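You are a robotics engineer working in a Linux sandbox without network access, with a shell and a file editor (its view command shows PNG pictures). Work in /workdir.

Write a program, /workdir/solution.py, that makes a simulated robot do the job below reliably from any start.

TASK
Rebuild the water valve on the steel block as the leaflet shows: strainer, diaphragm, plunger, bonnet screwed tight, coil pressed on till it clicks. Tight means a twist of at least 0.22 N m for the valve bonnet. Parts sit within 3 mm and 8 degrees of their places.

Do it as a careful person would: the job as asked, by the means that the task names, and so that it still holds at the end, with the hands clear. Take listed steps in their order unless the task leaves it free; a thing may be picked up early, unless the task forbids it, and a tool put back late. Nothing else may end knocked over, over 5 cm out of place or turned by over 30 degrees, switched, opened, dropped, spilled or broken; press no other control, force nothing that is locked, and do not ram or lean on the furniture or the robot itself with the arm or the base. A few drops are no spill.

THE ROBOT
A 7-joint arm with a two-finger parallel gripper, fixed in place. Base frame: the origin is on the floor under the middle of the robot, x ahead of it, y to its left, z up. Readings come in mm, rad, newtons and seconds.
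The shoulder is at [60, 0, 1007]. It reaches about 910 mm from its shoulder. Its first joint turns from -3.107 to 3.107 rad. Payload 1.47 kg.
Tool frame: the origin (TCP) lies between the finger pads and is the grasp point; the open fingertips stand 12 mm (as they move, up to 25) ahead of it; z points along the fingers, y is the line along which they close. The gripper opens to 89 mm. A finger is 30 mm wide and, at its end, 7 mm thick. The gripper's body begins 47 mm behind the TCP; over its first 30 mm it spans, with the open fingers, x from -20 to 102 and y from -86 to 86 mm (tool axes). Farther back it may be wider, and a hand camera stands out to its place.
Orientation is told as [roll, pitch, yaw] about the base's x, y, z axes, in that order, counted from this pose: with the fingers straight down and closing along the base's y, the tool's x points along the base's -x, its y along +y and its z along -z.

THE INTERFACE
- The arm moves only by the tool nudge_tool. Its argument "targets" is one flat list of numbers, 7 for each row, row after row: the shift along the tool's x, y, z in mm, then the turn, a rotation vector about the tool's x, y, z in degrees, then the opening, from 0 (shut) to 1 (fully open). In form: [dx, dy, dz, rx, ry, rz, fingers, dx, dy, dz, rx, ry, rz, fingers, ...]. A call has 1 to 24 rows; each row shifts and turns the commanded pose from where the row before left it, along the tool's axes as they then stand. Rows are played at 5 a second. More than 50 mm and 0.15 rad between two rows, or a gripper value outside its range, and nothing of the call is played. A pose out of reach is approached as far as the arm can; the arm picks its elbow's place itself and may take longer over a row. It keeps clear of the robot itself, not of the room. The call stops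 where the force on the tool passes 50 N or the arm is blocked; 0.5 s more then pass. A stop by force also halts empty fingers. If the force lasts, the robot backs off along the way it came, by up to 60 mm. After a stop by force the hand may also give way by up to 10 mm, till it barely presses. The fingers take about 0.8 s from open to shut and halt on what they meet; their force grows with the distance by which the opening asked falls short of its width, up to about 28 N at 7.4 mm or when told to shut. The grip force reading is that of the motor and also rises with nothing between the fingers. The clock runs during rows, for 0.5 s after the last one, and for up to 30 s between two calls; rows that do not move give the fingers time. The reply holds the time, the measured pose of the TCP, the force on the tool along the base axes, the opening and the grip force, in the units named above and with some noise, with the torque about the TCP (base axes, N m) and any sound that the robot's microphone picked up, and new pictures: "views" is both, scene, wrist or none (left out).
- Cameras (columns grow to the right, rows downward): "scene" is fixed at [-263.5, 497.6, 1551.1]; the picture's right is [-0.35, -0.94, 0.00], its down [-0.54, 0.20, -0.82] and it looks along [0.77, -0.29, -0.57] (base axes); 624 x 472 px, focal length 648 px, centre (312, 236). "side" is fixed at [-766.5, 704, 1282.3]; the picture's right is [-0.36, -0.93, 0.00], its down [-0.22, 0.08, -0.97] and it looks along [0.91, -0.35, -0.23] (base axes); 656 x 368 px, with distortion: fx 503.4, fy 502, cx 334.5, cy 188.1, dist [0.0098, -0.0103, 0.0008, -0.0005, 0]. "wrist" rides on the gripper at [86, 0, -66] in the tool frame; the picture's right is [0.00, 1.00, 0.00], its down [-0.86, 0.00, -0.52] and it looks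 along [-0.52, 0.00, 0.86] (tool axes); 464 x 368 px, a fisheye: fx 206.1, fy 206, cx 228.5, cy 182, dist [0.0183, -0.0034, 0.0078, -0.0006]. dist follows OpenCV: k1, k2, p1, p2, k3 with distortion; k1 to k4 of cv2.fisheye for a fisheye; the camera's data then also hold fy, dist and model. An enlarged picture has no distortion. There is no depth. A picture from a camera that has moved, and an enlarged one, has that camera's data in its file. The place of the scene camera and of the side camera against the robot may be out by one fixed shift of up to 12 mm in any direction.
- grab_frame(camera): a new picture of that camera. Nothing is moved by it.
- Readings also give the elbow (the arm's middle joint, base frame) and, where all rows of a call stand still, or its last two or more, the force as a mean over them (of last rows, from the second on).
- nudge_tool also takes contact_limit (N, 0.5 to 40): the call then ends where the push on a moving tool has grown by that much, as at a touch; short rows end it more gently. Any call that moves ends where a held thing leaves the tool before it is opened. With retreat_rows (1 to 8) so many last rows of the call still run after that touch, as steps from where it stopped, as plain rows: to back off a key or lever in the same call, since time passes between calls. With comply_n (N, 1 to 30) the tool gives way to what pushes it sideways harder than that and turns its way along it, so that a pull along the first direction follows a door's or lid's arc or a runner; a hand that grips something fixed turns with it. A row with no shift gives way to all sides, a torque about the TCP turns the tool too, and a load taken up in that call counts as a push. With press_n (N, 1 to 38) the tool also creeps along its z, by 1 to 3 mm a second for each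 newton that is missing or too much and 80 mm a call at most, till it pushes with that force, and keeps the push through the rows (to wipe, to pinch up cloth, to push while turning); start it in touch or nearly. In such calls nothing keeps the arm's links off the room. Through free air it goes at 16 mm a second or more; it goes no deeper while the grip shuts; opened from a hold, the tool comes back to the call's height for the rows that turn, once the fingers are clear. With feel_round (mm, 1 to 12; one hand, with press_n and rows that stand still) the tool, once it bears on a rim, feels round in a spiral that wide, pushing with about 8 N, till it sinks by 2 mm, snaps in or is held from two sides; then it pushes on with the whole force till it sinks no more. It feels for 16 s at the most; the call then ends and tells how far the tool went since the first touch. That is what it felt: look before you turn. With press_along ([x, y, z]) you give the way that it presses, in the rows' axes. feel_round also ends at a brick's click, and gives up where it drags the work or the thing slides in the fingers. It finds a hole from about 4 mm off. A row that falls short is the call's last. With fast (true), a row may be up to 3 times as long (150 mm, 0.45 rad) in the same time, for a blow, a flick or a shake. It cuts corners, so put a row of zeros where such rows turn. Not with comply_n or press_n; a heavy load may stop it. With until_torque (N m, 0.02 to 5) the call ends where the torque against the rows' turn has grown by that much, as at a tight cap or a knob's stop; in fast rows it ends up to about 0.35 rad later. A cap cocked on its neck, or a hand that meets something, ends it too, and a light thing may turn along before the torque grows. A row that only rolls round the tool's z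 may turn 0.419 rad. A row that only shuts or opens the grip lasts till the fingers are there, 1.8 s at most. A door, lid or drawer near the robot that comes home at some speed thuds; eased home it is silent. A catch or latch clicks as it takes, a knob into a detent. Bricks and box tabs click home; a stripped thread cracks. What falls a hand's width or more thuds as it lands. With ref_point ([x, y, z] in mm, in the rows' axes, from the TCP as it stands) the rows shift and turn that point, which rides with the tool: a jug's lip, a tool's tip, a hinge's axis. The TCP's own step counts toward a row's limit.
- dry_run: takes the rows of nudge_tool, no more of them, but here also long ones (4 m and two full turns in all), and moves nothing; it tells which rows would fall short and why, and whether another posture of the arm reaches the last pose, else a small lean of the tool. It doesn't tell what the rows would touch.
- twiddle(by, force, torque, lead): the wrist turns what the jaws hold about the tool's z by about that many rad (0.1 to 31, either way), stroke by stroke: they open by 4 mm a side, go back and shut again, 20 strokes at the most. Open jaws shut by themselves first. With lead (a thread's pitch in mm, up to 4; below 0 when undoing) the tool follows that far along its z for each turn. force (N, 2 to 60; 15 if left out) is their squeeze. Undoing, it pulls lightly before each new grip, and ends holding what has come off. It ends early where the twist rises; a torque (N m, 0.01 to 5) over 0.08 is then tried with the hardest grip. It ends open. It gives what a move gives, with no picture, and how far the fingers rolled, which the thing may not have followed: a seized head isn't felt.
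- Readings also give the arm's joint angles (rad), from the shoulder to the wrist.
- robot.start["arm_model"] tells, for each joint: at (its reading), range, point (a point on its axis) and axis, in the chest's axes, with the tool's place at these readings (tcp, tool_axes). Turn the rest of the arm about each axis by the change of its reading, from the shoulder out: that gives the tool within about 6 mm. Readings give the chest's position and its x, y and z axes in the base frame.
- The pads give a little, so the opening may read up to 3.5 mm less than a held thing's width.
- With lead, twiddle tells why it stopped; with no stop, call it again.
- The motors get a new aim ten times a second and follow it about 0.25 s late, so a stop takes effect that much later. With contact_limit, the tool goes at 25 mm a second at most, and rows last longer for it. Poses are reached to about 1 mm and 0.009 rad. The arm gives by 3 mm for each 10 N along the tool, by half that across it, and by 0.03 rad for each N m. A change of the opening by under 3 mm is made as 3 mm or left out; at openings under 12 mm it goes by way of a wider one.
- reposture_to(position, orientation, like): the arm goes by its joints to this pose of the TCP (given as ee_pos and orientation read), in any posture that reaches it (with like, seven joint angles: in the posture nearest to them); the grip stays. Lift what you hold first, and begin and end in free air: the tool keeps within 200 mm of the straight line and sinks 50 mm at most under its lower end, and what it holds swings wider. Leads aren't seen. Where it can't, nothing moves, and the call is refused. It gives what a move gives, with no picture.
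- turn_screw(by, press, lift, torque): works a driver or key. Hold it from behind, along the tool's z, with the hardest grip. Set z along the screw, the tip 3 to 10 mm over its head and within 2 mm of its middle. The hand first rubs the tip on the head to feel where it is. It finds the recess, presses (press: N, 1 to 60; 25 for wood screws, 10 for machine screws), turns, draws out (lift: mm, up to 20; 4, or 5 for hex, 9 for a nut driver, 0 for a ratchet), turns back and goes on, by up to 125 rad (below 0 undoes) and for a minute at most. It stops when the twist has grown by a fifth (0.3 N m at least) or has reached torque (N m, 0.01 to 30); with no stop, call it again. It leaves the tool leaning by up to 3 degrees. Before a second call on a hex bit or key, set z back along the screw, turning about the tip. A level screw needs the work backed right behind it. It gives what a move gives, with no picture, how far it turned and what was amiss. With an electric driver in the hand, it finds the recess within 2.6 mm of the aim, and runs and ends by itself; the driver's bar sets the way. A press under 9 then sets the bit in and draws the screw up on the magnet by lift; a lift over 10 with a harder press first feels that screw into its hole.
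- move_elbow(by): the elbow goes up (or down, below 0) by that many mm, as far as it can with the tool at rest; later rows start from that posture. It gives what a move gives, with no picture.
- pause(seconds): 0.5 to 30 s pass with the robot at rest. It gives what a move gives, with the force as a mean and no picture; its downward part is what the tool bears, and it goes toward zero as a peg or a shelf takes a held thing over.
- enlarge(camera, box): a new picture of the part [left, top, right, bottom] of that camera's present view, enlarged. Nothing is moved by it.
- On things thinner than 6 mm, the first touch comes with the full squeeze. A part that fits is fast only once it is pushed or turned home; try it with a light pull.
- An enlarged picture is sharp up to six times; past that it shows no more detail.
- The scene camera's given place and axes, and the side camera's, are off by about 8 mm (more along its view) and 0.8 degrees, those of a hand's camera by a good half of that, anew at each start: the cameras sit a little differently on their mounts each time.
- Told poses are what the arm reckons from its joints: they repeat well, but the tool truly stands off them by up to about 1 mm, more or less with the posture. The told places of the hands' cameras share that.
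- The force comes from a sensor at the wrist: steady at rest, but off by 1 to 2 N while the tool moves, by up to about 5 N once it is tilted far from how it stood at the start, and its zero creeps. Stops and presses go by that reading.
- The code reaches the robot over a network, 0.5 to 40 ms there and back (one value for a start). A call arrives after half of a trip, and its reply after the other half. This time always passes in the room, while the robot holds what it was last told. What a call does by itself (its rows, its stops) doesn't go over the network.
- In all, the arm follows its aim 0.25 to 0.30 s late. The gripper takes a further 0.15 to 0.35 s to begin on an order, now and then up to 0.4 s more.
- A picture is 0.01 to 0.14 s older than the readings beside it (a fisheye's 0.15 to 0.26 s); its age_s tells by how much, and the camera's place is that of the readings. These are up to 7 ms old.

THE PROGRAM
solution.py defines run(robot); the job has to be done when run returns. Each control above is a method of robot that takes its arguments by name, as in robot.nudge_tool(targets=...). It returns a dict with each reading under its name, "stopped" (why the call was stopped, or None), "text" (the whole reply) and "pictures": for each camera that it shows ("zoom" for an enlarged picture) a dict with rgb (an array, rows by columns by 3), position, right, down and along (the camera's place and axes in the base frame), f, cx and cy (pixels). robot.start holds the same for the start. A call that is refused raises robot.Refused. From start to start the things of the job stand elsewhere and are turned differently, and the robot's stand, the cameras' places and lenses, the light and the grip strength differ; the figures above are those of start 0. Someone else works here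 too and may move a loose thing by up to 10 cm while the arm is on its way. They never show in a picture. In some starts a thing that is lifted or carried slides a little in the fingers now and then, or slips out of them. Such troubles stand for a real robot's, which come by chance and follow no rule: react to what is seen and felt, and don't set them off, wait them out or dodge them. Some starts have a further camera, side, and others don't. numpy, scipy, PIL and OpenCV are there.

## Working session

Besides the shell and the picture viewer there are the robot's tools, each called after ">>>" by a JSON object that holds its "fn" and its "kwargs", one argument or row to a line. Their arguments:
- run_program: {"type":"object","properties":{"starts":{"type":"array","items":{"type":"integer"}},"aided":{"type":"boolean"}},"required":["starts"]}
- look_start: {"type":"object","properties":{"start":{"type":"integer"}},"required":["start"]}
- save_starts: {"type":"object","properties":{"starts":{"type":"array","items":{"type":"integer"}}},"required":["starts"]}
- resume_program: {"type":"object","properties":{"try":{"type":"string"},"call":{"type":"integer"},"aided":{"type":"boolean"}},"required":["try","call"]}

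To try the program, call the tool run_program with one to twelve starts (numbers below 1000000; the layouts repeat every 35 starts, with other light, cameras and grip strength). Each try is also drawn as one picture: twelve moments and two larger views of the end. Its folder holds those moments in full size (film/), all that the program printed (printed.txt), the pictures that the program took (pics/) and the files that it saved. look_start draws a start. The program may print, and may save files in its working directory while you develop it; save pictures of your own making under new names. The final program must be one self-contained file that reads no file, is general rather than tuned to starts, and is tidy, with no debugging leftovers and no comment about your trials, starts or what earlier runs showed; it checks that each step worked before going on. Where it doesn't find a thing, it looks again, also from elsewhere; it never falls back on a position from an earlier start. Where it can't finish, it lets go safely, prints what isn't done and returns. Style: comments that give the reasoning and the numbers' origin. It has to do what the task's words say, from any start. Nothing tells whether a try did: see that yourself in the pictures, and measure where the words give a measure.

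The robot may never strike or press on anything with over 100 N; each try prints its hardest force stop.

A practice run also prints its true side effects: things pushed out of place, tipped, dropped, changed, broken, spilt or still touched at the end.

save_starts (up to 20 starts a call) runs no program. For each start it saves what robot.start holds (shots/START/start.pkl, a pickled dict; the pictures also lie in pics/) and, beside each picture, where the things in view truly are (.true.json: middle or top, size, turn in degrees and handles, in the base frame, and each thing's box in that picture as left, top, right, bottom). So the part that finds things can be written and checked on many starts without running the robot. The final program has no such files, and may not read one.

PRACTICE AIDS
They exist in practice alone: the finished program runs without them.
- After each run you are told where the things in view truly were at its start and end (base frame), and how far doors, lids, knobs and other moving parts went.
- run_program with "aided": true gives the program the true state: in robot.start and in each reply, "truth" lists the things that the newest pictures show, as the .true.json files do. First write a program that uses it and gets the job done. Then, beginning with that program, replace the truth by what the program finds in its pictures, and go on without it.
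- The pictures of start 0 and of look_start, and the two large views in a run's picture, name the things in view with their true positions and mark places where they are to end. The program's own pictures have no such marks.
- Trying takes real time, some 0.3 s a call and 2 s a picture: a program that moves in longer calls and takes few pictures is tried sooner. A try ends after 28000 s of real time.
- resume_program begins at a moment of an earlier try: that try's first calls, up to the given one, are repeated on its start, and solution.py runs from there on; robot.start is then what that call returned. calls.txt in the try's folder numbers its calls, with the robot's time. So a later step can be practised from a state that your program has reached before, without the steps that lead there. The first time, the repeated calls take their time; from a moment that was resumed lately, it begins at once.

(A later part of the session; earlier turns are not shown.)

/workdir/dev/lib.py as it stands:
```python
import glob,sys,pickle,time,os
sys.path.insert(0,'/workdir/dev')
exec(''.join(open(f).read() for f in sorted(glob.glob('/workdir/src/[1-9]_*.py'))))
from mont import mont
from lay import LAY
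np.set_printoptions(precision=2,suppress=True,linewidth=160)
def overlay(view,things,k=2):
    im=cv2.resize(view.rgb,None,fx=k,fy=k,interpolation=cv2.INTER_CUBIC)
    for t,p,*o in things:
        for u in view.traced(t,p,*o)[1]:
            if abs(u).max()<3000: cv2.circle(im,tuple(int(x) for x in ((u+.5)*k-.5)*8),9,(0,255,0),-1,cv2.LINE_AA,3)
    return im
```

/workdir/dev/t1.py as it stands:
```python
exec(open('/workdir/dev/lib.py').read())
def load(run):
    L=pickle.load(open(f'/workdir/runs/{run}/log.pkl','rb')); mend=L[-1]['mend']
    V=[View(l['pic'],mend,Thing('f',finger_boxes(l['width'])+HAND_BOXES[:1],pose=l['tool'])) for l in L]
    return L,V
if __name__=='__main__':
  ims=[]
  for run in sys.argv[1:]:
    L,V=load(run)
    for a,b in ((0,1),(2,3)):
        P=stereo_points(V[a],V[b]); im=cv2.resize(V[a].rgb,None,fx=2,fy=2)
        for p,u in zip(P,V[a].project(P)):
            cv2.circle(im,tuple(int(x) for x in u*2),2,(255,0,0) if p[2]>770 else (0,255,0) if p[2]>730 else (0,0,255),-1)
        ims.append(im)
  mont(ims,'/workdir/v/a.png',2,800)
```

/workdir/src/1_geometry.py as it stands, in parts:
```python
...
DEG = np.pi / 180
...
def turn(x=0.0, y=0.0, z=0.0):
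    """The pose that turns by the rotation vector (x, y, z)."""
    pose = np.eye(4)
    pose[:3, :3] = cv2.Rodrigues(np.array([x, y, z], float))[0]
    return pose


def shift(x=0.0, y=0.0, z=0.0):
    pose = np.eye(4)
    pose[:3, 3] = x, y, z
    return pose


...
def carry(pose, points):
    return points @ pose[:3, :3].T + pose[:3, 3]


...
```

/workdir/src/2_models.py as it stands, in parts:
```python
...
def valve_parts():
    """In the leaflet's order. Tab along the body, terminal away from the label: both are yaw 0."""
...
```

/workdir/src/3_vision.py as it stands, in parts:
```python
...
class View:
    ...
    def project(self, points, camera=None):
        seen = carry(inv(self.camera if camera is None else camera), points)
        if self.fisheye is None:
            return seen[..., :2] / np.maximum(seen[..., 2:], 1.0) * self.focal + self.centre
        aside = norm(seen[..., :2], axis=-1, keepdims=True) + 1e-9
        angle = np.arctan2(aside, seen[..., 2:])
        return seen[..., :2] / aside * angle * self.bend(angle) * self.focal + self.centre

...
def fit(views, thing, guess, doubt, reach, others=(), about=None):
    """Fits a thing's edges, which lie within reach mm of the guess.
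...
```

View /workdir/v/a.png

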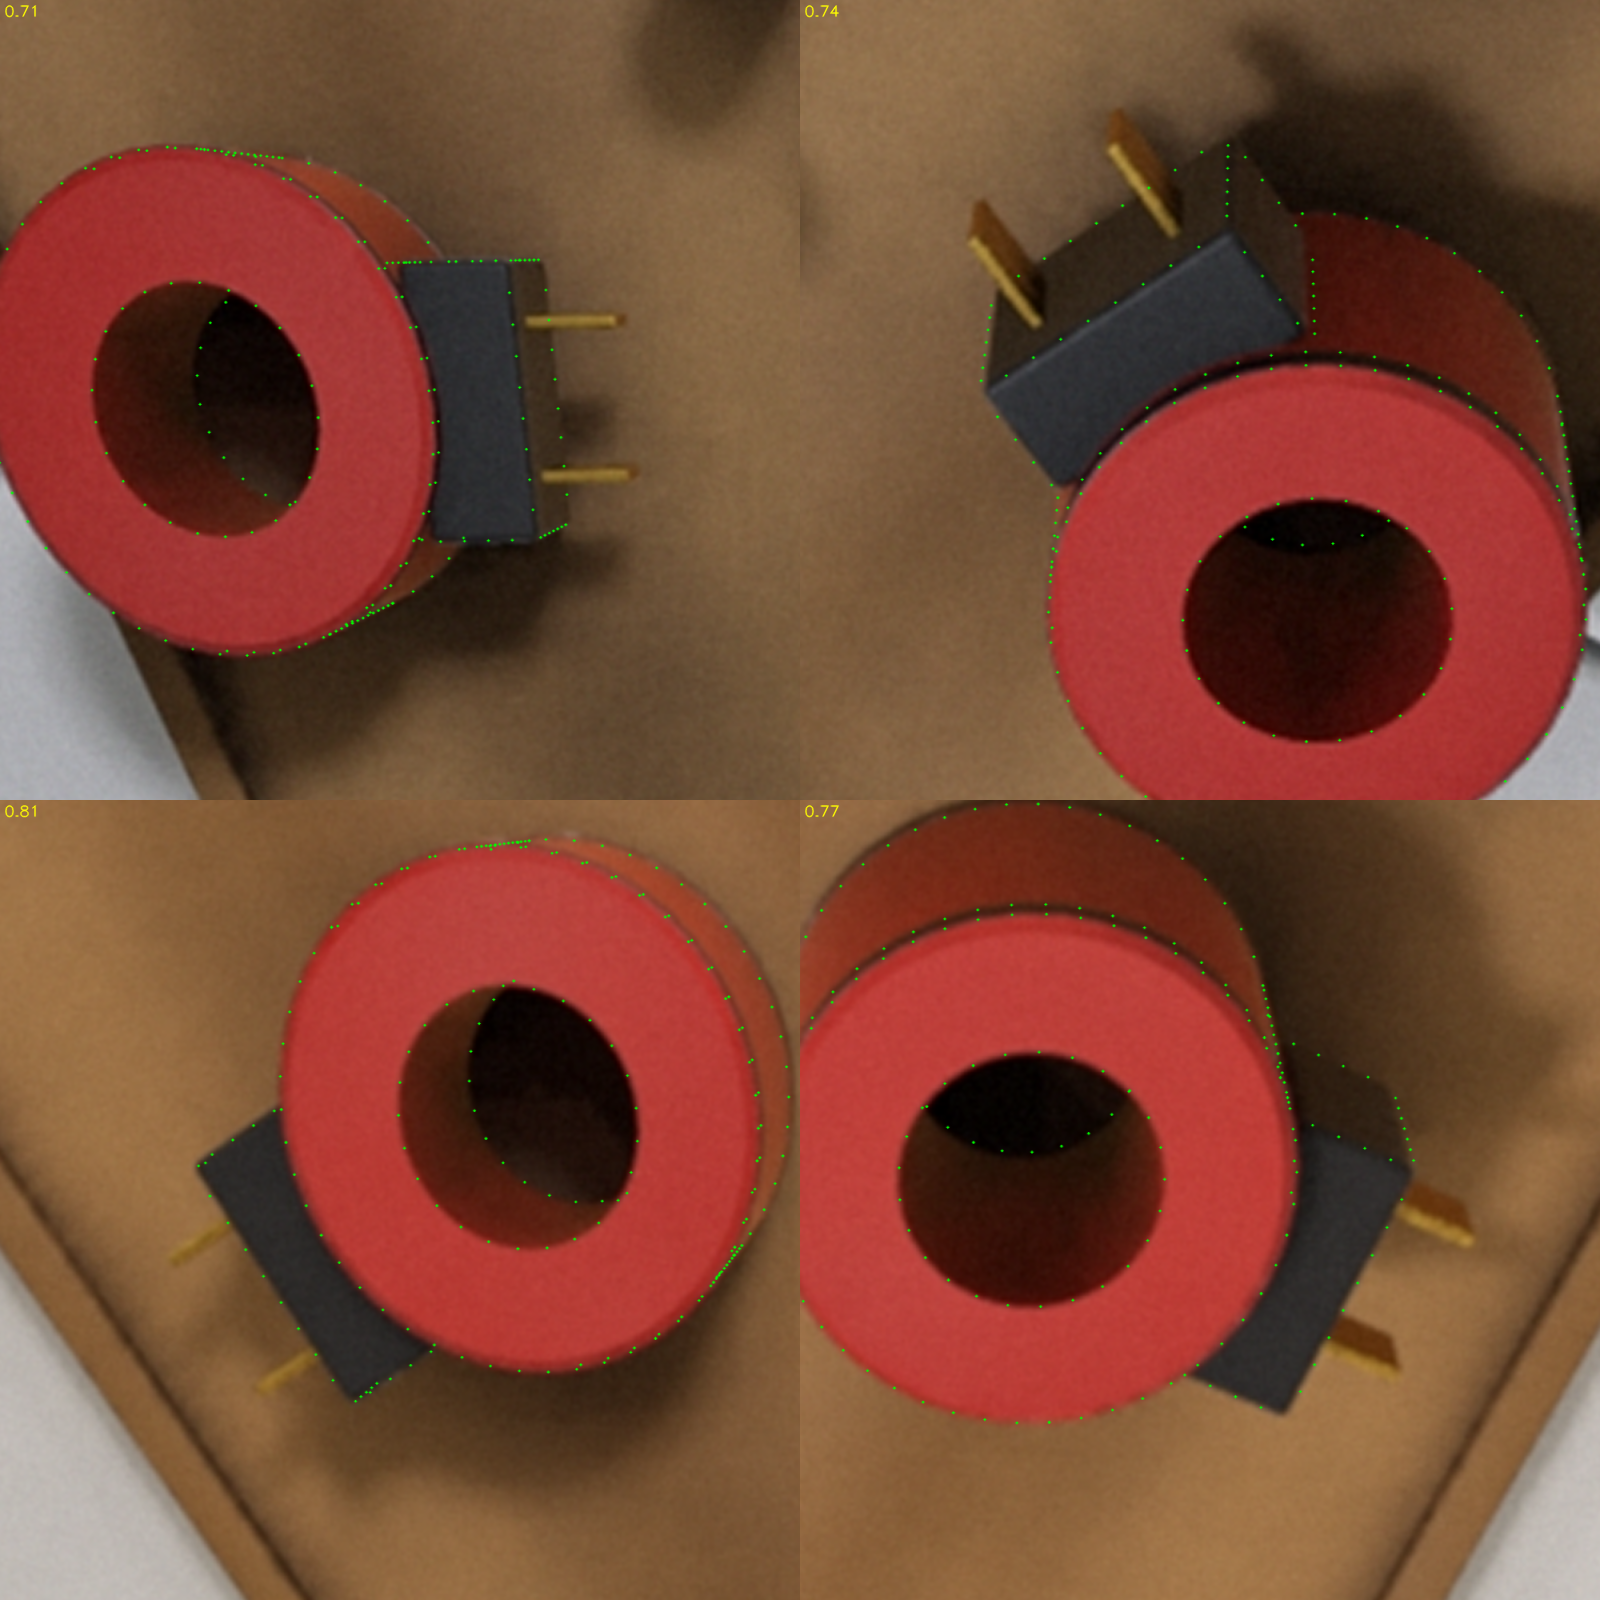

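```bash
cd /workdir/dev; cat > t4.py <<'E'
from t1 import *
# pin geometry: top edges of both pins, fitted over four views
from scipy.optimize import least_squares
M=[]
for run in ('017_start3','017_start30'):
    L,V=load(run); table=L[-1]['table']
    for i,l in enumerate(L):
        if l['tag']!='coil': continue
        v=V[i]; T=l['truth']['coil']; part=valve_parts()[4]
        g=shift(*T['centre'][:2],table+8)@turn(z=T['yaw']*DEG)@shift(0,-3,0)
        p,s=fit([v],part,g,[3,3,.7,.01,.01,.1],2.5); M.append((v,p))
best=[]
for x in np.arange(4,6,.1):
  for z in np.arange(16,23,.2):
    sc=0
    for v,p in M:
        P=np.array([(sx*x,y,z) for sx in(-1,1) for y in np.arange(22.5,27.5,.5)])
        u=v.project(carry(p,P)).astype(np.float32)[None]
        c=cv2.remap(v.rgb.astype(np.float32),u,None,cv2.INTER_LINEAR)[0]; sc+=(c[:,0]+c[:,1]-2*c[:,2]).mean()+c[:,1].mean()
    best.append((sc,x,z))
print(sorted(best)[-3:])
L=pickle.load(open('/workdir/shots/3/start.pkl','rb')); print(L['arm_model']['range'])
E
python3 t4.py; cd ..; grep -h "stopped\|STOP" -r runs/01[0-6]*/printed.txt | cut -c1-200 | sort | uniq -c | sort -rn | head -12 | cut -c1-260
```

```text
[(np.float32(1003.6103), np.float64(4.9999999999999964), np.float64(18.59999999999999)), (np.float32(1005.87854), np.float64(4.9999999999999964), np.float64(18.199999999999992)), (np.float32(1006.7331), np.float64(4.9999999999999964), np.float64(18.39999999999999))]
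[[-3.05433, 3.05433], [-2.02458, 2.05949], [-3.05433, 3.05433], [-0.05236, 3.15905], [-3.05433, 3.05433], [-1.65806, 3.10669], [-3.05433, 3.05433]]
      2 {'stopped': None, 'text': 'every row is in reach', 'every row is in reach': '', 'truth': [{'name': 'water valve body', 'centre': [680.0, 122.0, 778.0], 'size': [170.0, 110.0, 56.0], 'yaw': 155.0, 'til
      2 STOP stopped in row 3: the force on the tool changed by as much as was asked; the commanded pose now lies on the row's line, as far along as the tool got
      1 {'stopped': None, 'text': 'would fall short: row 2 (row 2: joint 7 at its end (1 is at the shoulder); short by 0.0 mm and 1.396 rad; another posture of the arm reaches the last pose)', 'would fall sho
      1 {'stopped': None, 'text': 'would fall short: row 1, 2 (row 1: the arm is stretched; short by 331.0 mm and 0.0 rad; no clear posture reaches the last pose from here)', 'would fall short': 'row 1, 2 (ro
      1 touch [661.5, 130.5, 871.0] [0.1, 0.1, 0.9] None 18.0 stopped in row 7: the force on the tool changed by as much as was asked; the commanded pose now lies on the row's line, as far along as the tool g
      1 touch [661.1, 130.3, 870.8] [0.2, 0.1, 0.7] None 18.0 stopped in row 6: the force on the tool changed by as much as was asked; the commanded pose now lies on the row's line, as far along as the tool g
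      1 pull | t: 303.2 ; ee_pos: [662.0, 131.8, 838.5] ; orientation: [0.002, 0.005, -2.002] ; wrist_force: [2.9, 2.1, -0.1] ; ft_torque: [0.01, -0.02, -0.01] ; width: 31.9 ; finger_force: 28.1 ; joint angle
      1 pull | t: 302.0 ; ee_pos: [662.0, 131.8, 838.5] ; orientation: [0.002, 0.005, -2.002] ; wrist_force: [2.9, 2.2, 0.1] ; ft_torque: [-0.03, 0.01, -0.01] ; width: 31.9 ; finger_force: 28.0 ; joint angles
      1 pull | t: 300.9 ; ee_pos: [662.0, 131.8, 838.6] ; orientation: [0.002, 0.006, -2.0] ; wrist_force: [2.7, 2.0, 0.4] ; ft_torque: [0.01, 0.02, 0.0] ; width: 31.9 ; finger_force: 27.7 ; joint angles: [0.
      1 ins | t: 288.5 ; ee_pos: [661.7, 130.6, 850.3] ; orientation: [-0.004, -0.002, -2.002] ; wrist_force: [0.1, 0.1, 0.3] ; ft_torque: [0.0, 0.02, 0.0] ; width: 31.9 ; finger_force: 27.7 ; joint angles: [
      1 STOP stopped in row 7: the force on the tool changed by as much as was asked; the commanded pose now lies on the row's line, as far along as the tool got
      1 STOP stopped in row 6: the force on the tool changed by as much as was asked; the commanded pose now lies on the row's line, as far along as the tool got
```

```bash
cd /workdir; grep -h -i "torque\|twist" runs/01[0-4]*/printed.txt | cut -c1-330 | grep -v "^pull\|^ins" | head -40; grep -h -i "snap" runs/01[4-6]*/printed.txt | cut -c1-500 | head -3
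```

```text
0.15 221.1 [662.3, 131.1, 823.4] 51.9 2.255 [0.0, 0.0, 0.1] 0.0 67.9 the twist at the wrist rose to the torque asked for 3.264 3 [] (126.0, [662.0, 130.0, 822.0]) (155.0, [680.0, 122.0, 778.0])
0.22 234.8 [662.8, 130.9, 822.8] 24.1 2.698 [0.1, 0.0, 0.1] 0.0 66.7 the twist at the wrist rose to the torque asked for 0.279 2 [] (100.0, [662.0, 130.0, 822.0]) (155.0, [680.0, 122.0, 778.0])
0.3 255.4 [662.3, 132.0, 822.0] 55.5 2.201 [0.2, -0.2, 0.1] 0.0 67.3 the twist at the wrist rose to the torque asked for 0.349 2 [] (72.0, [661.0, 130.0, 822.0]) (155.0, [680.0, 122.0, 778.0])
0.4 268.0 [662.1, 132.2, 822.1] 56.1 2.192 [0.1, -0.1, -0.2] 0.0 66.7 the twist at the wrist rose to the torque asked for 0.0 2 [] (72.0, [661.0, 130.0, 822.0]) (155.0, [679.0, 122.0, 778.0])
0.5 281.7 [662.3, 132.6, 821.6] 54.3 2.222 [0.2, 0.0, 0.0] 0.01 66.3 the twist at the wrist rose to the torque asked for 0.017 2 [] (73.0, [661.0, 130.0, 822.0]) (155.0, [679.0, 122.0, 778.0])
0.6 298.3 [662.7, 133.5, 821.7] 52.3 2.26 [0.0, 0.1, 0.0] 0.0 67.3 the twist at the wrist rose to the torque asked for 0.942 2 [] (71.0, [661.0, 130.0, 822.0]) (154.0, [679.0, 122.0, 778.0])
grip | t: 271.4 ; ee_pos: [406.6, 126.4, 790.4] ; orientation: [-0.004, 0.002, -1.518] ; wrist_force: [0.0, 0.0, 0.1] ; mean force: [0.02, -0.01, 0.05] ; ft_torque: [-0.01, 0.01, 0.01] ; width: 31.9 ; finger_force: 27.8 ; joint angles: [0.079, 0.023, 0.269, 2.609, -0.005, 0.513, -1.271] ; joints allow a turn about the tool's z o
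p | t: 289.5 ; ee_pos: [661.4, 130.5, 850.3] ; orientation: [-0.002, 0.0, -2.002] ; wrist_force: [1.2, 1.5, -0.3] ; mean force: [0.83, 0.84, -0.08] ; ft_torque: [0.01, -0.01, 0.0] ; width: 31.9 ; finger_force: 27.4 ; joint angles: [0.087, 0.611, 0.161, 1.538, -0.108, 1.002, -0.862] {}
press 5 | t: 291.9 ; ee_pos: [661.9, 130.4, 850.2] ; orientation: [-0.002, 0.0, -2.002] ; wrist_force: [-0.9, 0.7, 4.6] ; mean force: [-0.6, 0.85, 3.7] ; ft_torque: [0.0, 0.05, 0.0] ; width: 31.9 ; finger_force: 27.8 ; joint angles: [0.087, 0.614, 0.161, 1.536, -0.108, 1.004, -0.862] ; joints allow a turn about the tool's z of: 
press 8 | t: 293.3 ; ee_pos: [661.8, 130.5, 850.2] ; orientation: [0.0, 0.002, -2.002] ; wrist_force: [-1.4, 1.0, 7.2] ; mean force: [-1.28, 1.02, 6.52] ; ft_torque: [0.01, 0.08, 0.01] ; width: 31.9 ; finger_force: 28.0 ; joint angles: [0.087, 0.613, 0.161, 1.538, -0.108, 1.0, -0.862] ; joints allow a turn about the tool's z of:
press 12 | t: 294.7 ; ee_pos: [662.0, 130.6, 850.1] ; orientation: [0.0, 0.002, -2.002] ; wrist_force: [-3.6, 0.6, 11.4] ; mean force: [-3.19, 0.65, 10.5] ; ft_torque: [-0.01, 0.13, 0.0] ; width: 31.9 ; finger_force: 27.8 ; joint angles: [0.087, 0.614, 0.161, 1.536, -0.108, 1.0, -0.862] ; joints allow a turn about the tool's z o
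press 16 | t: 296.1 ; ee_pos: [662.2, 130.8, 849.9] ; orientation: [0.002, 0.002, -2.002] ; wrist_force: [-6.5, -0.1, 16.1] ; mean force: [-5.71, 0.06, 14.71] ; ft_torque: [-0.03, 0.19, 0.01] ; width: 31.9 ; finger_force: 27.9 ; joint angles: [0.087, 0.614, 0.161, 1.536, -0.108, 0.998, -0.862] ; joints allow a turn about the too
press 20 | t: 297.5 ; ee_pos: [662.4, 131.2, 847.7] ; orientation: [0.003, 0.004, -2.002] ; wrist_force: [-5.2, 0.6, 16.7] ; mean force: [-6.09, 0.11, 16.49] ; ft_torque: [-0.03, 0.2, 0.0] ; width: 31.9 ; finger_force: 28.0 ; joint angles: [0.087, 0.616, 0.161, 1.539, -0.11, 0.99, -0.86] ; joints allow a turn about the tool's z 
press 25 | t: 298.8 ; ee_pos: [662.1, 131.8, 838.6] ; orientation: [0.002, 0.004, -2.0] ; wrist_force: [-6.2, 1.2, 16.4] ; mean force: [-5.99, 0.69, 16.67] ; ft_torque: [0.0, 0.18, 0.0] ; width: 31.9 ; finger_force: 28.4 ; joint angles: [0.089, 0.63, 0.161, 1.546, -0.112, 0.972, -0.86] ; joints allow a turn about the tool's z of
open | t: 305.8 ; ee_pos: [662.0, 131.8, 838.5] ; orientation: [0.0, 0.005, -2.0] ; wrist_force: [0.1, 0.0, 0.0] ; mean force: [0.2, 0.39, 0.24] ; ft_torque: [-0.01, 0.02, 0.0] ; width: 53.6 ; finger_force: 0.1 ; joint angles: [0.087, 0.628, 0.162, 1.55, -0.11, 0.97, -0.86] ; joints allow a turn about the tool's z of: [4.363, -2
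press 25 | t: 298.8 ; ee_pos: [662.1, 131.8, 838.6] ; orientation: [0.002, 0.004, -2.0] ; wrist_force: [-6.2, 1.2, 16.4] ; mean force: [-5.99, 0.69, 16.67] ; ft_torque: [0.0, 0.18, 0.0] ; width: 31.9 ; finger_force: 28.4 ; joint angles: [0.089, 0.63, 0.161, 1.546, -0.112, 0.972, -0.86] ; joints allow a turn about the tool's z of: [4.363, -2.618] ; heard: snap {"joints allow a turn about the tool's z of": [4.363, -2.618], 'heard': 'snap'}
press 20 [663.6, 130.4, 869.8] [-4.2, -2.0, 18.6] [-6.4, -2.01, 18.68] 19.2 None snap
```

```bash
cd /workdir; for r in 010 011 012 013; do echo == $r; head -c 3800 runs/${r}_start19/printed.txt | cut -c1-210; done
```

```text
== 010
b [661.4, 131.3, 824.5] -135.6 -0.508 [0.0, 0.0, -0.4] [0.0, -0.01, 0.0] 62.0 0.0 None [] -12.0 155.0
g [661.7, 130.9, 823.5] 74.1 1.897 [-1.4, -0.1, 0.3] [0.03, -0.02, -0.03] 45.9 18.4 None [] -162.0 155.0
b [661.6, 130.0, 823.1] -135.9 -0.503 [0.0, -0.1, 0.1] [0.0, 0.0, 0.0] 62.0 0.1 None [] -162.0 155.0
g [662.1, 130.6, 822.7] 149.0 0.702 [-1.2, -0.5, 1.2] [-0.04, -0.01, 0.04] 45.0 17.4 None [] 137.0 155.0
t [662.1, 130.6, 822.7] 146.3 0.745 [1.4, -0.1, 0.0] [0.04, -0.02, 0.03] 45.0 17.9 None [] 134.0 155.0
t [662.1, 130.6, 822.7] 143.1 0.796 [-1.5, -0.9, 1.1] [0.0, 0.04, 0.03] 45.0 17.5 None [] 131.0 155.0
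t [662.1, 130.6, 822.6] 140.2 0.841 [-0.9, -0.2, 0.3] [0.04, 0.03, -0.01] 45.0 16.5 None [] 128.0 155.0
t [662.0, 130.5, 822.6] 137.0 0.892 [1.6, 0.4, 0.0] [0.04, 0.04, 0.04] 45.0 17.1 None [] 124.0 155.0
t [662.0, 130.5, 822.6] 134.2 0.937 [0.0, -0.1, 0.3] [0.0, 0.02, 0.04] 45.0 16.6 None [] 122.0 155.0
t [662.0, 130.5, 822.5] 131.0 0.988 [0.0, 0.0, 0.3] [0.01, 0.04, -0.03] 45.0 18.3 None [] 118.0 155.0
t [662.0, 130.5, 822.5] 128.0 1.035 [1.4, 0.0, 0.1] [0.03, 0.03, -0.01] 45.0 16.6 None [] 115.0 155.0
t [662.0, 130.5, 822.5] 125.4 1.077 [-0.4, -0.3, 0.0] [0.04, 0.03, 0.03] 45.0 17.0 None [] 112.0 155.0
t [662.0, 130.5, 822.4] 122.0 1.133 [-0.7, 0.0, 0.9] [0.04, 0.03, 0.03] 45.0 16.8 None [] 109.0 155.0
t [662.0, 130.5, 822.4] 119.0 1.18 [-1.0, -0.1, 1.0] [0.04, 0.04, 0.04] 45.0 16.9 None [] 106.0 155.0
t [662.0, 130.5, 822.4] 116.4 1.22 [-1.4, -0.5, 1.5] [0.05, 0.04, 0.04] 45.0 16.7 None [] 102.0 155.0
t [661.9, 130.6, 822.4] 113.4 1.269 [2.0, 0.2, 0.0] [0.13, 0.16, 0.06] 45.0 16.6 None [] 99.0 155.0
t [662.0, 130.6, 822.3] 110.1 1.323 [-1.7, 0.5, 1.2] [0.05, 0.0, -0.01] 44.3 16.7 None [] 96.0 155.0
t [661.9, 130.7, 822.5] 108.0 1.356 [0.6, -0.1, -0.1] [0.44, 0.35, 0.29] 45.0 16.3 None [] 94.0 155.0
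t [661.9, 130.6, 822.7] 104.9 1.405 [0.1, -1.0, 0.0] [0.41, 0.05, 0.05] 45.3 18.1 None [] 94.0 155.0
t [661.9, 130.6, 822.5] 101.2 1.464 [1.7, 0.0, 0.1] [0.03, 0.02, 0.04] 45.3 18.0 None [] 91.0 155.0
t [661.9, 130.6, 822.4] 98.1 1.513 [-1.7, 0.4, 1.3] [0.05, 0.01, 0.05] 45.3 17.9 None [] 87.0 155.0
t [661.9, 130.6, 822.3] 95.2 1.56 [1.9, -0.1, -0.1] [0.04, 0.01, 0.02] 45.3 17.8 None [] 84.0 155.0
t [661.9, 130.7, 822.6] 92.8 1.597 [0.4, -0.5, -0.2] [0.41, 0.19, 0.01] 45.3 17.8 None [] 83.0 155.0
t [661.8, 130.7, 822.3] 89.3 1.655 [-0.1, -0.3, -0.1] [0.23, 0.04, -0.01] 45.6 19.0 None [] 81.0 155.0
t [661.8, 130.8, 822.7] 86.5 1.698 [-0.5, -0.1, 0.0] [0.26, 0.02, 0.04] 45.6 16.8 None [] 80.0 155.0
t [661.8, 130.9, 822.3] 83.1 1.754 [-0.6, 0.5, 0.2] [0.05, 0.07, -0.01] 45.6 16.9 None [] 78.0 155.0
t [661.7, 130.6, 822.6] 80.4 1.801 [-0.9, -0.4, 0.0] [0.2, 0.18, 0.16] 45.9 17.0 None [] 78.0 155.0
t [661.6, 130.2, 822.8] 77.6 1.845 [-0.8, -0.9, 0.0] [0.26, 0.17, 0.09] 45.9 18.2 None [] 78.0 155.0
t [661.6, 131.3, 823.3] 74.1 1.902 [2.5, 1.7, 0.0] [0.14, 0.06, 0.0] 45.9 17.2 None [] 78.0 155.0
t [661.3, 130.1, 823.3] 71.1 1.95 [0.1, 1.2, 0.0] [0.01, -0.07, -0.01] 45.6 16.3 None [] 78.0 155.0
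o [661.4, 130.6, 822.8] 71.0 1.951 [0.0, 0.0, 0.0] [0.0, 0.0, 0.0] 62.0 0.1 None [] 78.0 155.0
== 011
b 202.3 [661.4, 131.3, 824.5] -135.6 -0.508 [0.0, 0.0, -0.4] 0.0 62.0 None None None [] (-12.0, [662.0, 130.0, 823.0]) (155.0, [680.0, 122.0, 778.0])
0.15 221.1 [662.3, 131.1, 823.4] 51.9 2.255 [0.0, 0.0, 0.1] 0.0 67.9 the twist at the wrist rose to the torque asked for 3.264 3 [] (126.0, [662.0, 130.0, 822.0]) (155.0, [680.0, 122.0, 778.0])
0.22 234.8 [662.8, 130.9, 822.8] 24.1 2.698 [0.1, 0.0, 0.1] 0.0 66.7 the twist at the wrist rose to the torque asked for 0.279 2 [] (100.0, [662.0, 130.0, 822.0]) (155.0, [680.0, 122.0, 778.0])
0.3 255.4 [662.3, 132.0, 822.0] 55.5 2.201 [0.2, -0.2, 0.1] 0.0 67.3 the twist at the wrist rose to the torque asked for 0.349 2 [] (72.0, [661.0, 130.0, 822.0]) (155.0, [680.0, 122.0, 778.0])
0.4 268.0 [662.1, 132.2, 822.1] 56.1 2.192 [0.1, -0.1, -0.2] 0.0 66.7 the twist at the wrist rose to the torque asked for 0.0 2 [] (72.0, [661.0, 130.0, 822.0]) (155.0, [679.0, 122.0, 778.0])
0.5 281.7 [662.3, 132.6, 821.6] 54.3 2.222 [0.2, 0.0, 0.0] 0.01 66.3 the twist at the wrist rose to the torque asked for 0.017 2 [] (73.0, [661.0, 130.0, 822.0]) (155.0, [679.0, 122.0, 778.0])
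0.6 298.3 [662.7, 133.5, 821.7] 52.3 2.26 [0.0, 0.1, 0.0] 0.0 67.3 the twist at the wrist rose to the torque asked for 0.942 2 [] (71.0, [661.0, 130.0, 822.0]) (154.0, [679.0, 122.0, 778.0])
0.8 314.6 [660.1, 131.0, 821.7] 27.1 2.662 [0.0, 0.0, -0.1] 0.01 66.7 None 1.501 2 [] (71.0, [660.0, 130.0, 822.0]) (154.0, [678.0, 122.0, 778.0])
1.0 338.8 [659.7, 130.7, 821.5] 61.2 2.117 [0.0, 0.0, 0.1] 0.01 66.3 None 1.501 2 [] (71.0, [660.0, 130.0, 822.0]) (154.0, [678.0, 122.0, 778.0])
1.3 354.8 [660.4, 131.5, 821.9] 35.9 2.52 [0.0, -0.1, 0.1] 0.0 67.3 None 1.501 2 [] (70.0, [660.0, 130.0, 822.0]) (154.0, [678.0, 122.0, 778.0])
1.8 377.5 [658.8, 131.1, 822.6] 70.3 1.976 [0.2, -0.1, 0.1] 0.0 67.9 None 1.501 2 [] (69.0, [659.0, 131.0, 822.0]) (153.0, [677.0, 121.0, 778.0])
== 012
b 155.8 [0.1, 0.2, -0.1] [-0.05, 0.03, 0.0] 62.0  72.0
g 155.5 [-1.3, -2.6, 0.7] [-0.11, 0.15, -0.03] 45.6  72.0
r 156.9 [-1.2, -2.8, -0.1] [0.03, -0.07, 0.01] 45.6  73.0
r 158.1 [0.1, -2.5, 0.0] [-0.16, -0.01, -0.29] 45.6  74.0
r 159.9 [-1.2, -3.3, 1.0] [-0.29, 0.15, -0.04] 45.6  76.0
r 161.2 [0.1, -2.7, 0.1] [-0.17, 0.01, -0.04] 45.6  77.0
r 162.6 [2.4, -2.2, 0.0] [-0.01, 0.01, -0.04] 45.6  79.0
r 164.3 [-0.9, -3.5, 0.3] [-0.01, 0.01, -0.03] 45.6  80.0
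r 165.9 [-1.1, -3.4, 0.4] [0.0, -0.01, 0.0] 45.6  82.0
r 167.5 [-0.7, -3.4, 0.3] [0.04, 0.04, 0.04] 45.6  84.0
r 168.7 [1.5, -2.5, -0.1] [-0.05, 0.08, -0.18] 45.6  85.0
r 170.2 [2.1, -1.9, 0.1] [-0.04, 0.04, -0.18] 45.6  86.0
r 171.4 [0.5, -2.6, 0.3] [0.06, 0.02, -0.29] 45.6  87.0
r 173.2 [-1.4, -4.0, 0.7] [0.17, -0.02, -0.07] 45.6  89.0
r 174.9 [-1.7, -3.9, 3.2] [-0.12, 0.01, -0.05] 45.6  90.0
r 176.3 [-1.0, -3.9, 0.4] [0.04, -0.01, -0.14] 45.6  92.0
r 178.0 [-0.4, -3.6, 0.4] [-0.12, 0.1, -0.02] 45.6  93.0
r 179.3 [-0.4, -3.3, 0.2] [-0.14, -0.01, -0.04] 45.6  95.0
r -179.2 [-0.6, -3.2, 0.6] [-0.15, 0.12, -0.03] 45.6  96.0
r -177.7 [-0.5, -3.5, -0.1] [0.17, 0.02, -0.09] 45.6  98.0
r -176.2 [-0.9, -3.4, 0.4] [0.0, 0.03, 0.02] 45.6  99.0
r -174.9 [-0.2, -2.2, 0.3] [0.04, -0.03, -0.07] 45.6  100.0
f -175.4 [-0.9, -2.0, 3.7] [-0.02, 0.07, 0.23] 45.6  100.0
f -177.1 [0.8, -2.1, 2.6] [-0.03, 0.01, 0.18] 45.6  99.0
f -178.7 [-0.8, -2.9, 3.3] [-0.05, 0.04, 0.17] 45.6  99.0
f 179.7 [2.0, -2.1, 0.2] [-0.07, -0.03, 0.15] 45.3  98.0
f 178.2 [-0.2, -3.2, 0.5] [0.02, 0.03, 0.05] 45.3  97.0
f 176.6 [0.6, -3.1, 0.1] [-0.25, -0.03, 0.09] 45.3  96.0
f 175.2 [-0.4, -3.2, 0.8] [0.01, 0.0, 0.04] 45.3  94.0
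f 173.9 [-0.5, -3.2, 0.5] [0.02, 0.0, 0.04] 45.3  93.0
f 172.1 [-0.4, -3.1, 0.5] [0.0, 0.0, 0.04] 45.3  91.0
f 170.6 [-0.4, -3.2, 0.7] [0.06, 0.02, 0.03] 45.3  90.0
f 169.3 [-0.5, -3.1, 0.6] [0.02, 0.0, 0.05] 45.3  88.0
f 167.8 [-0.4, -3.2, 0.8] [-0.01, 0.0, 0.05] 45.3  87.0
f 166.3 [-0.5, -3.1, 0.5] [-0.03, 0.0, 0.04] 45.3  85.0
f 164.5 [-0.6, -3.1, 0.6] [-0.02, -0.04, 0.03] 45.3  84.0
f 163.1 [-0.5, -3.4, 1.1] [-0.06, 0.08, 0.05] 45.3  82.0
f 161.5 [0.3, -2.9, 0.6] [-0.18, 0.13, 0.04] 45.3  81.0
f 160.1 [-0.4, -3.3, 0.7] [-0.04, 0.0, 0.04] 45.3  80.0
f 158.5 [-0.2, -3.4, 0.9] [0.02, 0.01, 0.05] 45.3  79.0
f 157.2 [-1.2, -3.1, 1.2] [-0.16, 0.06, 0.04] 45.0  79.0
f 155.7 [-0.3, -2.7, 0.7] [-0.07, 0.08, 0.04] 45.0  79.0
f 154.1 [-1.3, -2.2, 1.0] [-0.08, 0.05, 0.04] 45.0  78.0
f 153.1 [-0.3, -3.1, 1.3] [-0.32, 0.13, 0.28] 44.3  77.0
f 151.3 [-0.9, -3.3, 0.0] [-0.13, -0.05, 0.09] 44.3  76.0
f 150.4 [0.2, -3.0, 0.0] [0.09, 0.06, 0.48] 44.3  75.0
f 148.3 [-0.2, -2.2, 0.0] [-0.25, 0.06, 0.05] 44.3  74.0
f 146.8 [-2.8, -2.6, 1.1] [-0.29, 0.35, -0.08] 44.3  72.0
== 013
b 115.8 [0.2, 0.0, 0.1] [-0.01, 0.03, 0.0] 62.0  72.0 155.0
g 115.7 [-3.3, 0.3, 1.3] [-0.14, 0.51, 0.19] 44.3  72.0 155.0
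back 178.6 [-5.6, -1.4, 1.4] [-0.14, 0.12, -0.03] 44.3  135.0 155.0
0.15 18 120.5 [-3.6, 0.2, 0.4] [0.11, -0.21, -0.06] 44.3 stopped in row 16: 76.0 155.0
   again 115.2 [-0.6, -0.9, 0.6] [0.06, -0.05, -0.05] 45.0 stopped in row 3:  72.0 155.0
back 178.0 [-2.3, -2.4, 0.5] [-0.24, 0.09, -0.37] 44.3  73.0 155.0
0.25 18 177.7 [-1.4, -2.3, 1.6] [0.2, -0.08, -0.27] 44.3 stopped in row 2:  74.0 155.0
   again 174.9 [-0.5, -1.1, 1.2] [-0.05, -0.04, 0.04] 45.0 stopped in row 3:  72.0 155.0
back -122.1 [-0.1, 0.3, -0.1] [-0.06, -0.02, -0.23] 45.9  87.0 155.0
0.35 18 -154.2 [-2.1, -0.6, 4.2] [0.08, 0.08, -0.06] 44.3 stopped in row 10: 72.0 155.0
   again -154.8 [0.9, 0.7, 0.0] [-0.03, 0.05, 0.05] 45.0 stopped in row 2:  72.0 155.0
back -91.6 [-0.1, -0.6, 0.0] [-0.01, -0.25, 0.01] 44.3  73.0 155.0
0.45 18 -94.3 [0.4, 1.4, 0.6] [-0.05, -0.15, 0.27] 44.3 stopped in row 3:  72.0 155.0
   again -94.5 [0.9, 0.3, -0.1] [0.02, 0.08, 0.05] 45.0 stopped in row 2:  72.0 155.0
back -31.5 [-3.6, -1.7, 0.9] [-0.04, 0.0, -0.03] 45.0  132.0 155.0
0.25 9 -47.8 [-2.6, -1.4, 1.0] [0.07, -0.04, -0.03] 44.3 stopped in row 4:  118.0 155.0
   again -71.3 [-2.1, -1.0, 1.7] [0.04, -0.06, -0.03] 44.3 stopped in row 3:  94.0 155.0
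back -30.2 [-0.9, -1.8, -0.2] [0.16, -0.12, -0.04] 45.6  128.0 155.0
0.45 9 -75.9 [1.8, -0.1, 0.2] [0.0, 0.05, -0.03] 45.0 stopped in row 8:  91.0 155.0
   again -91.0 [-1.2, -1.3, 4.5] [-0.09, 0.01, 0.0] 45.3 stopped in row 3:  79.0 155.0
```

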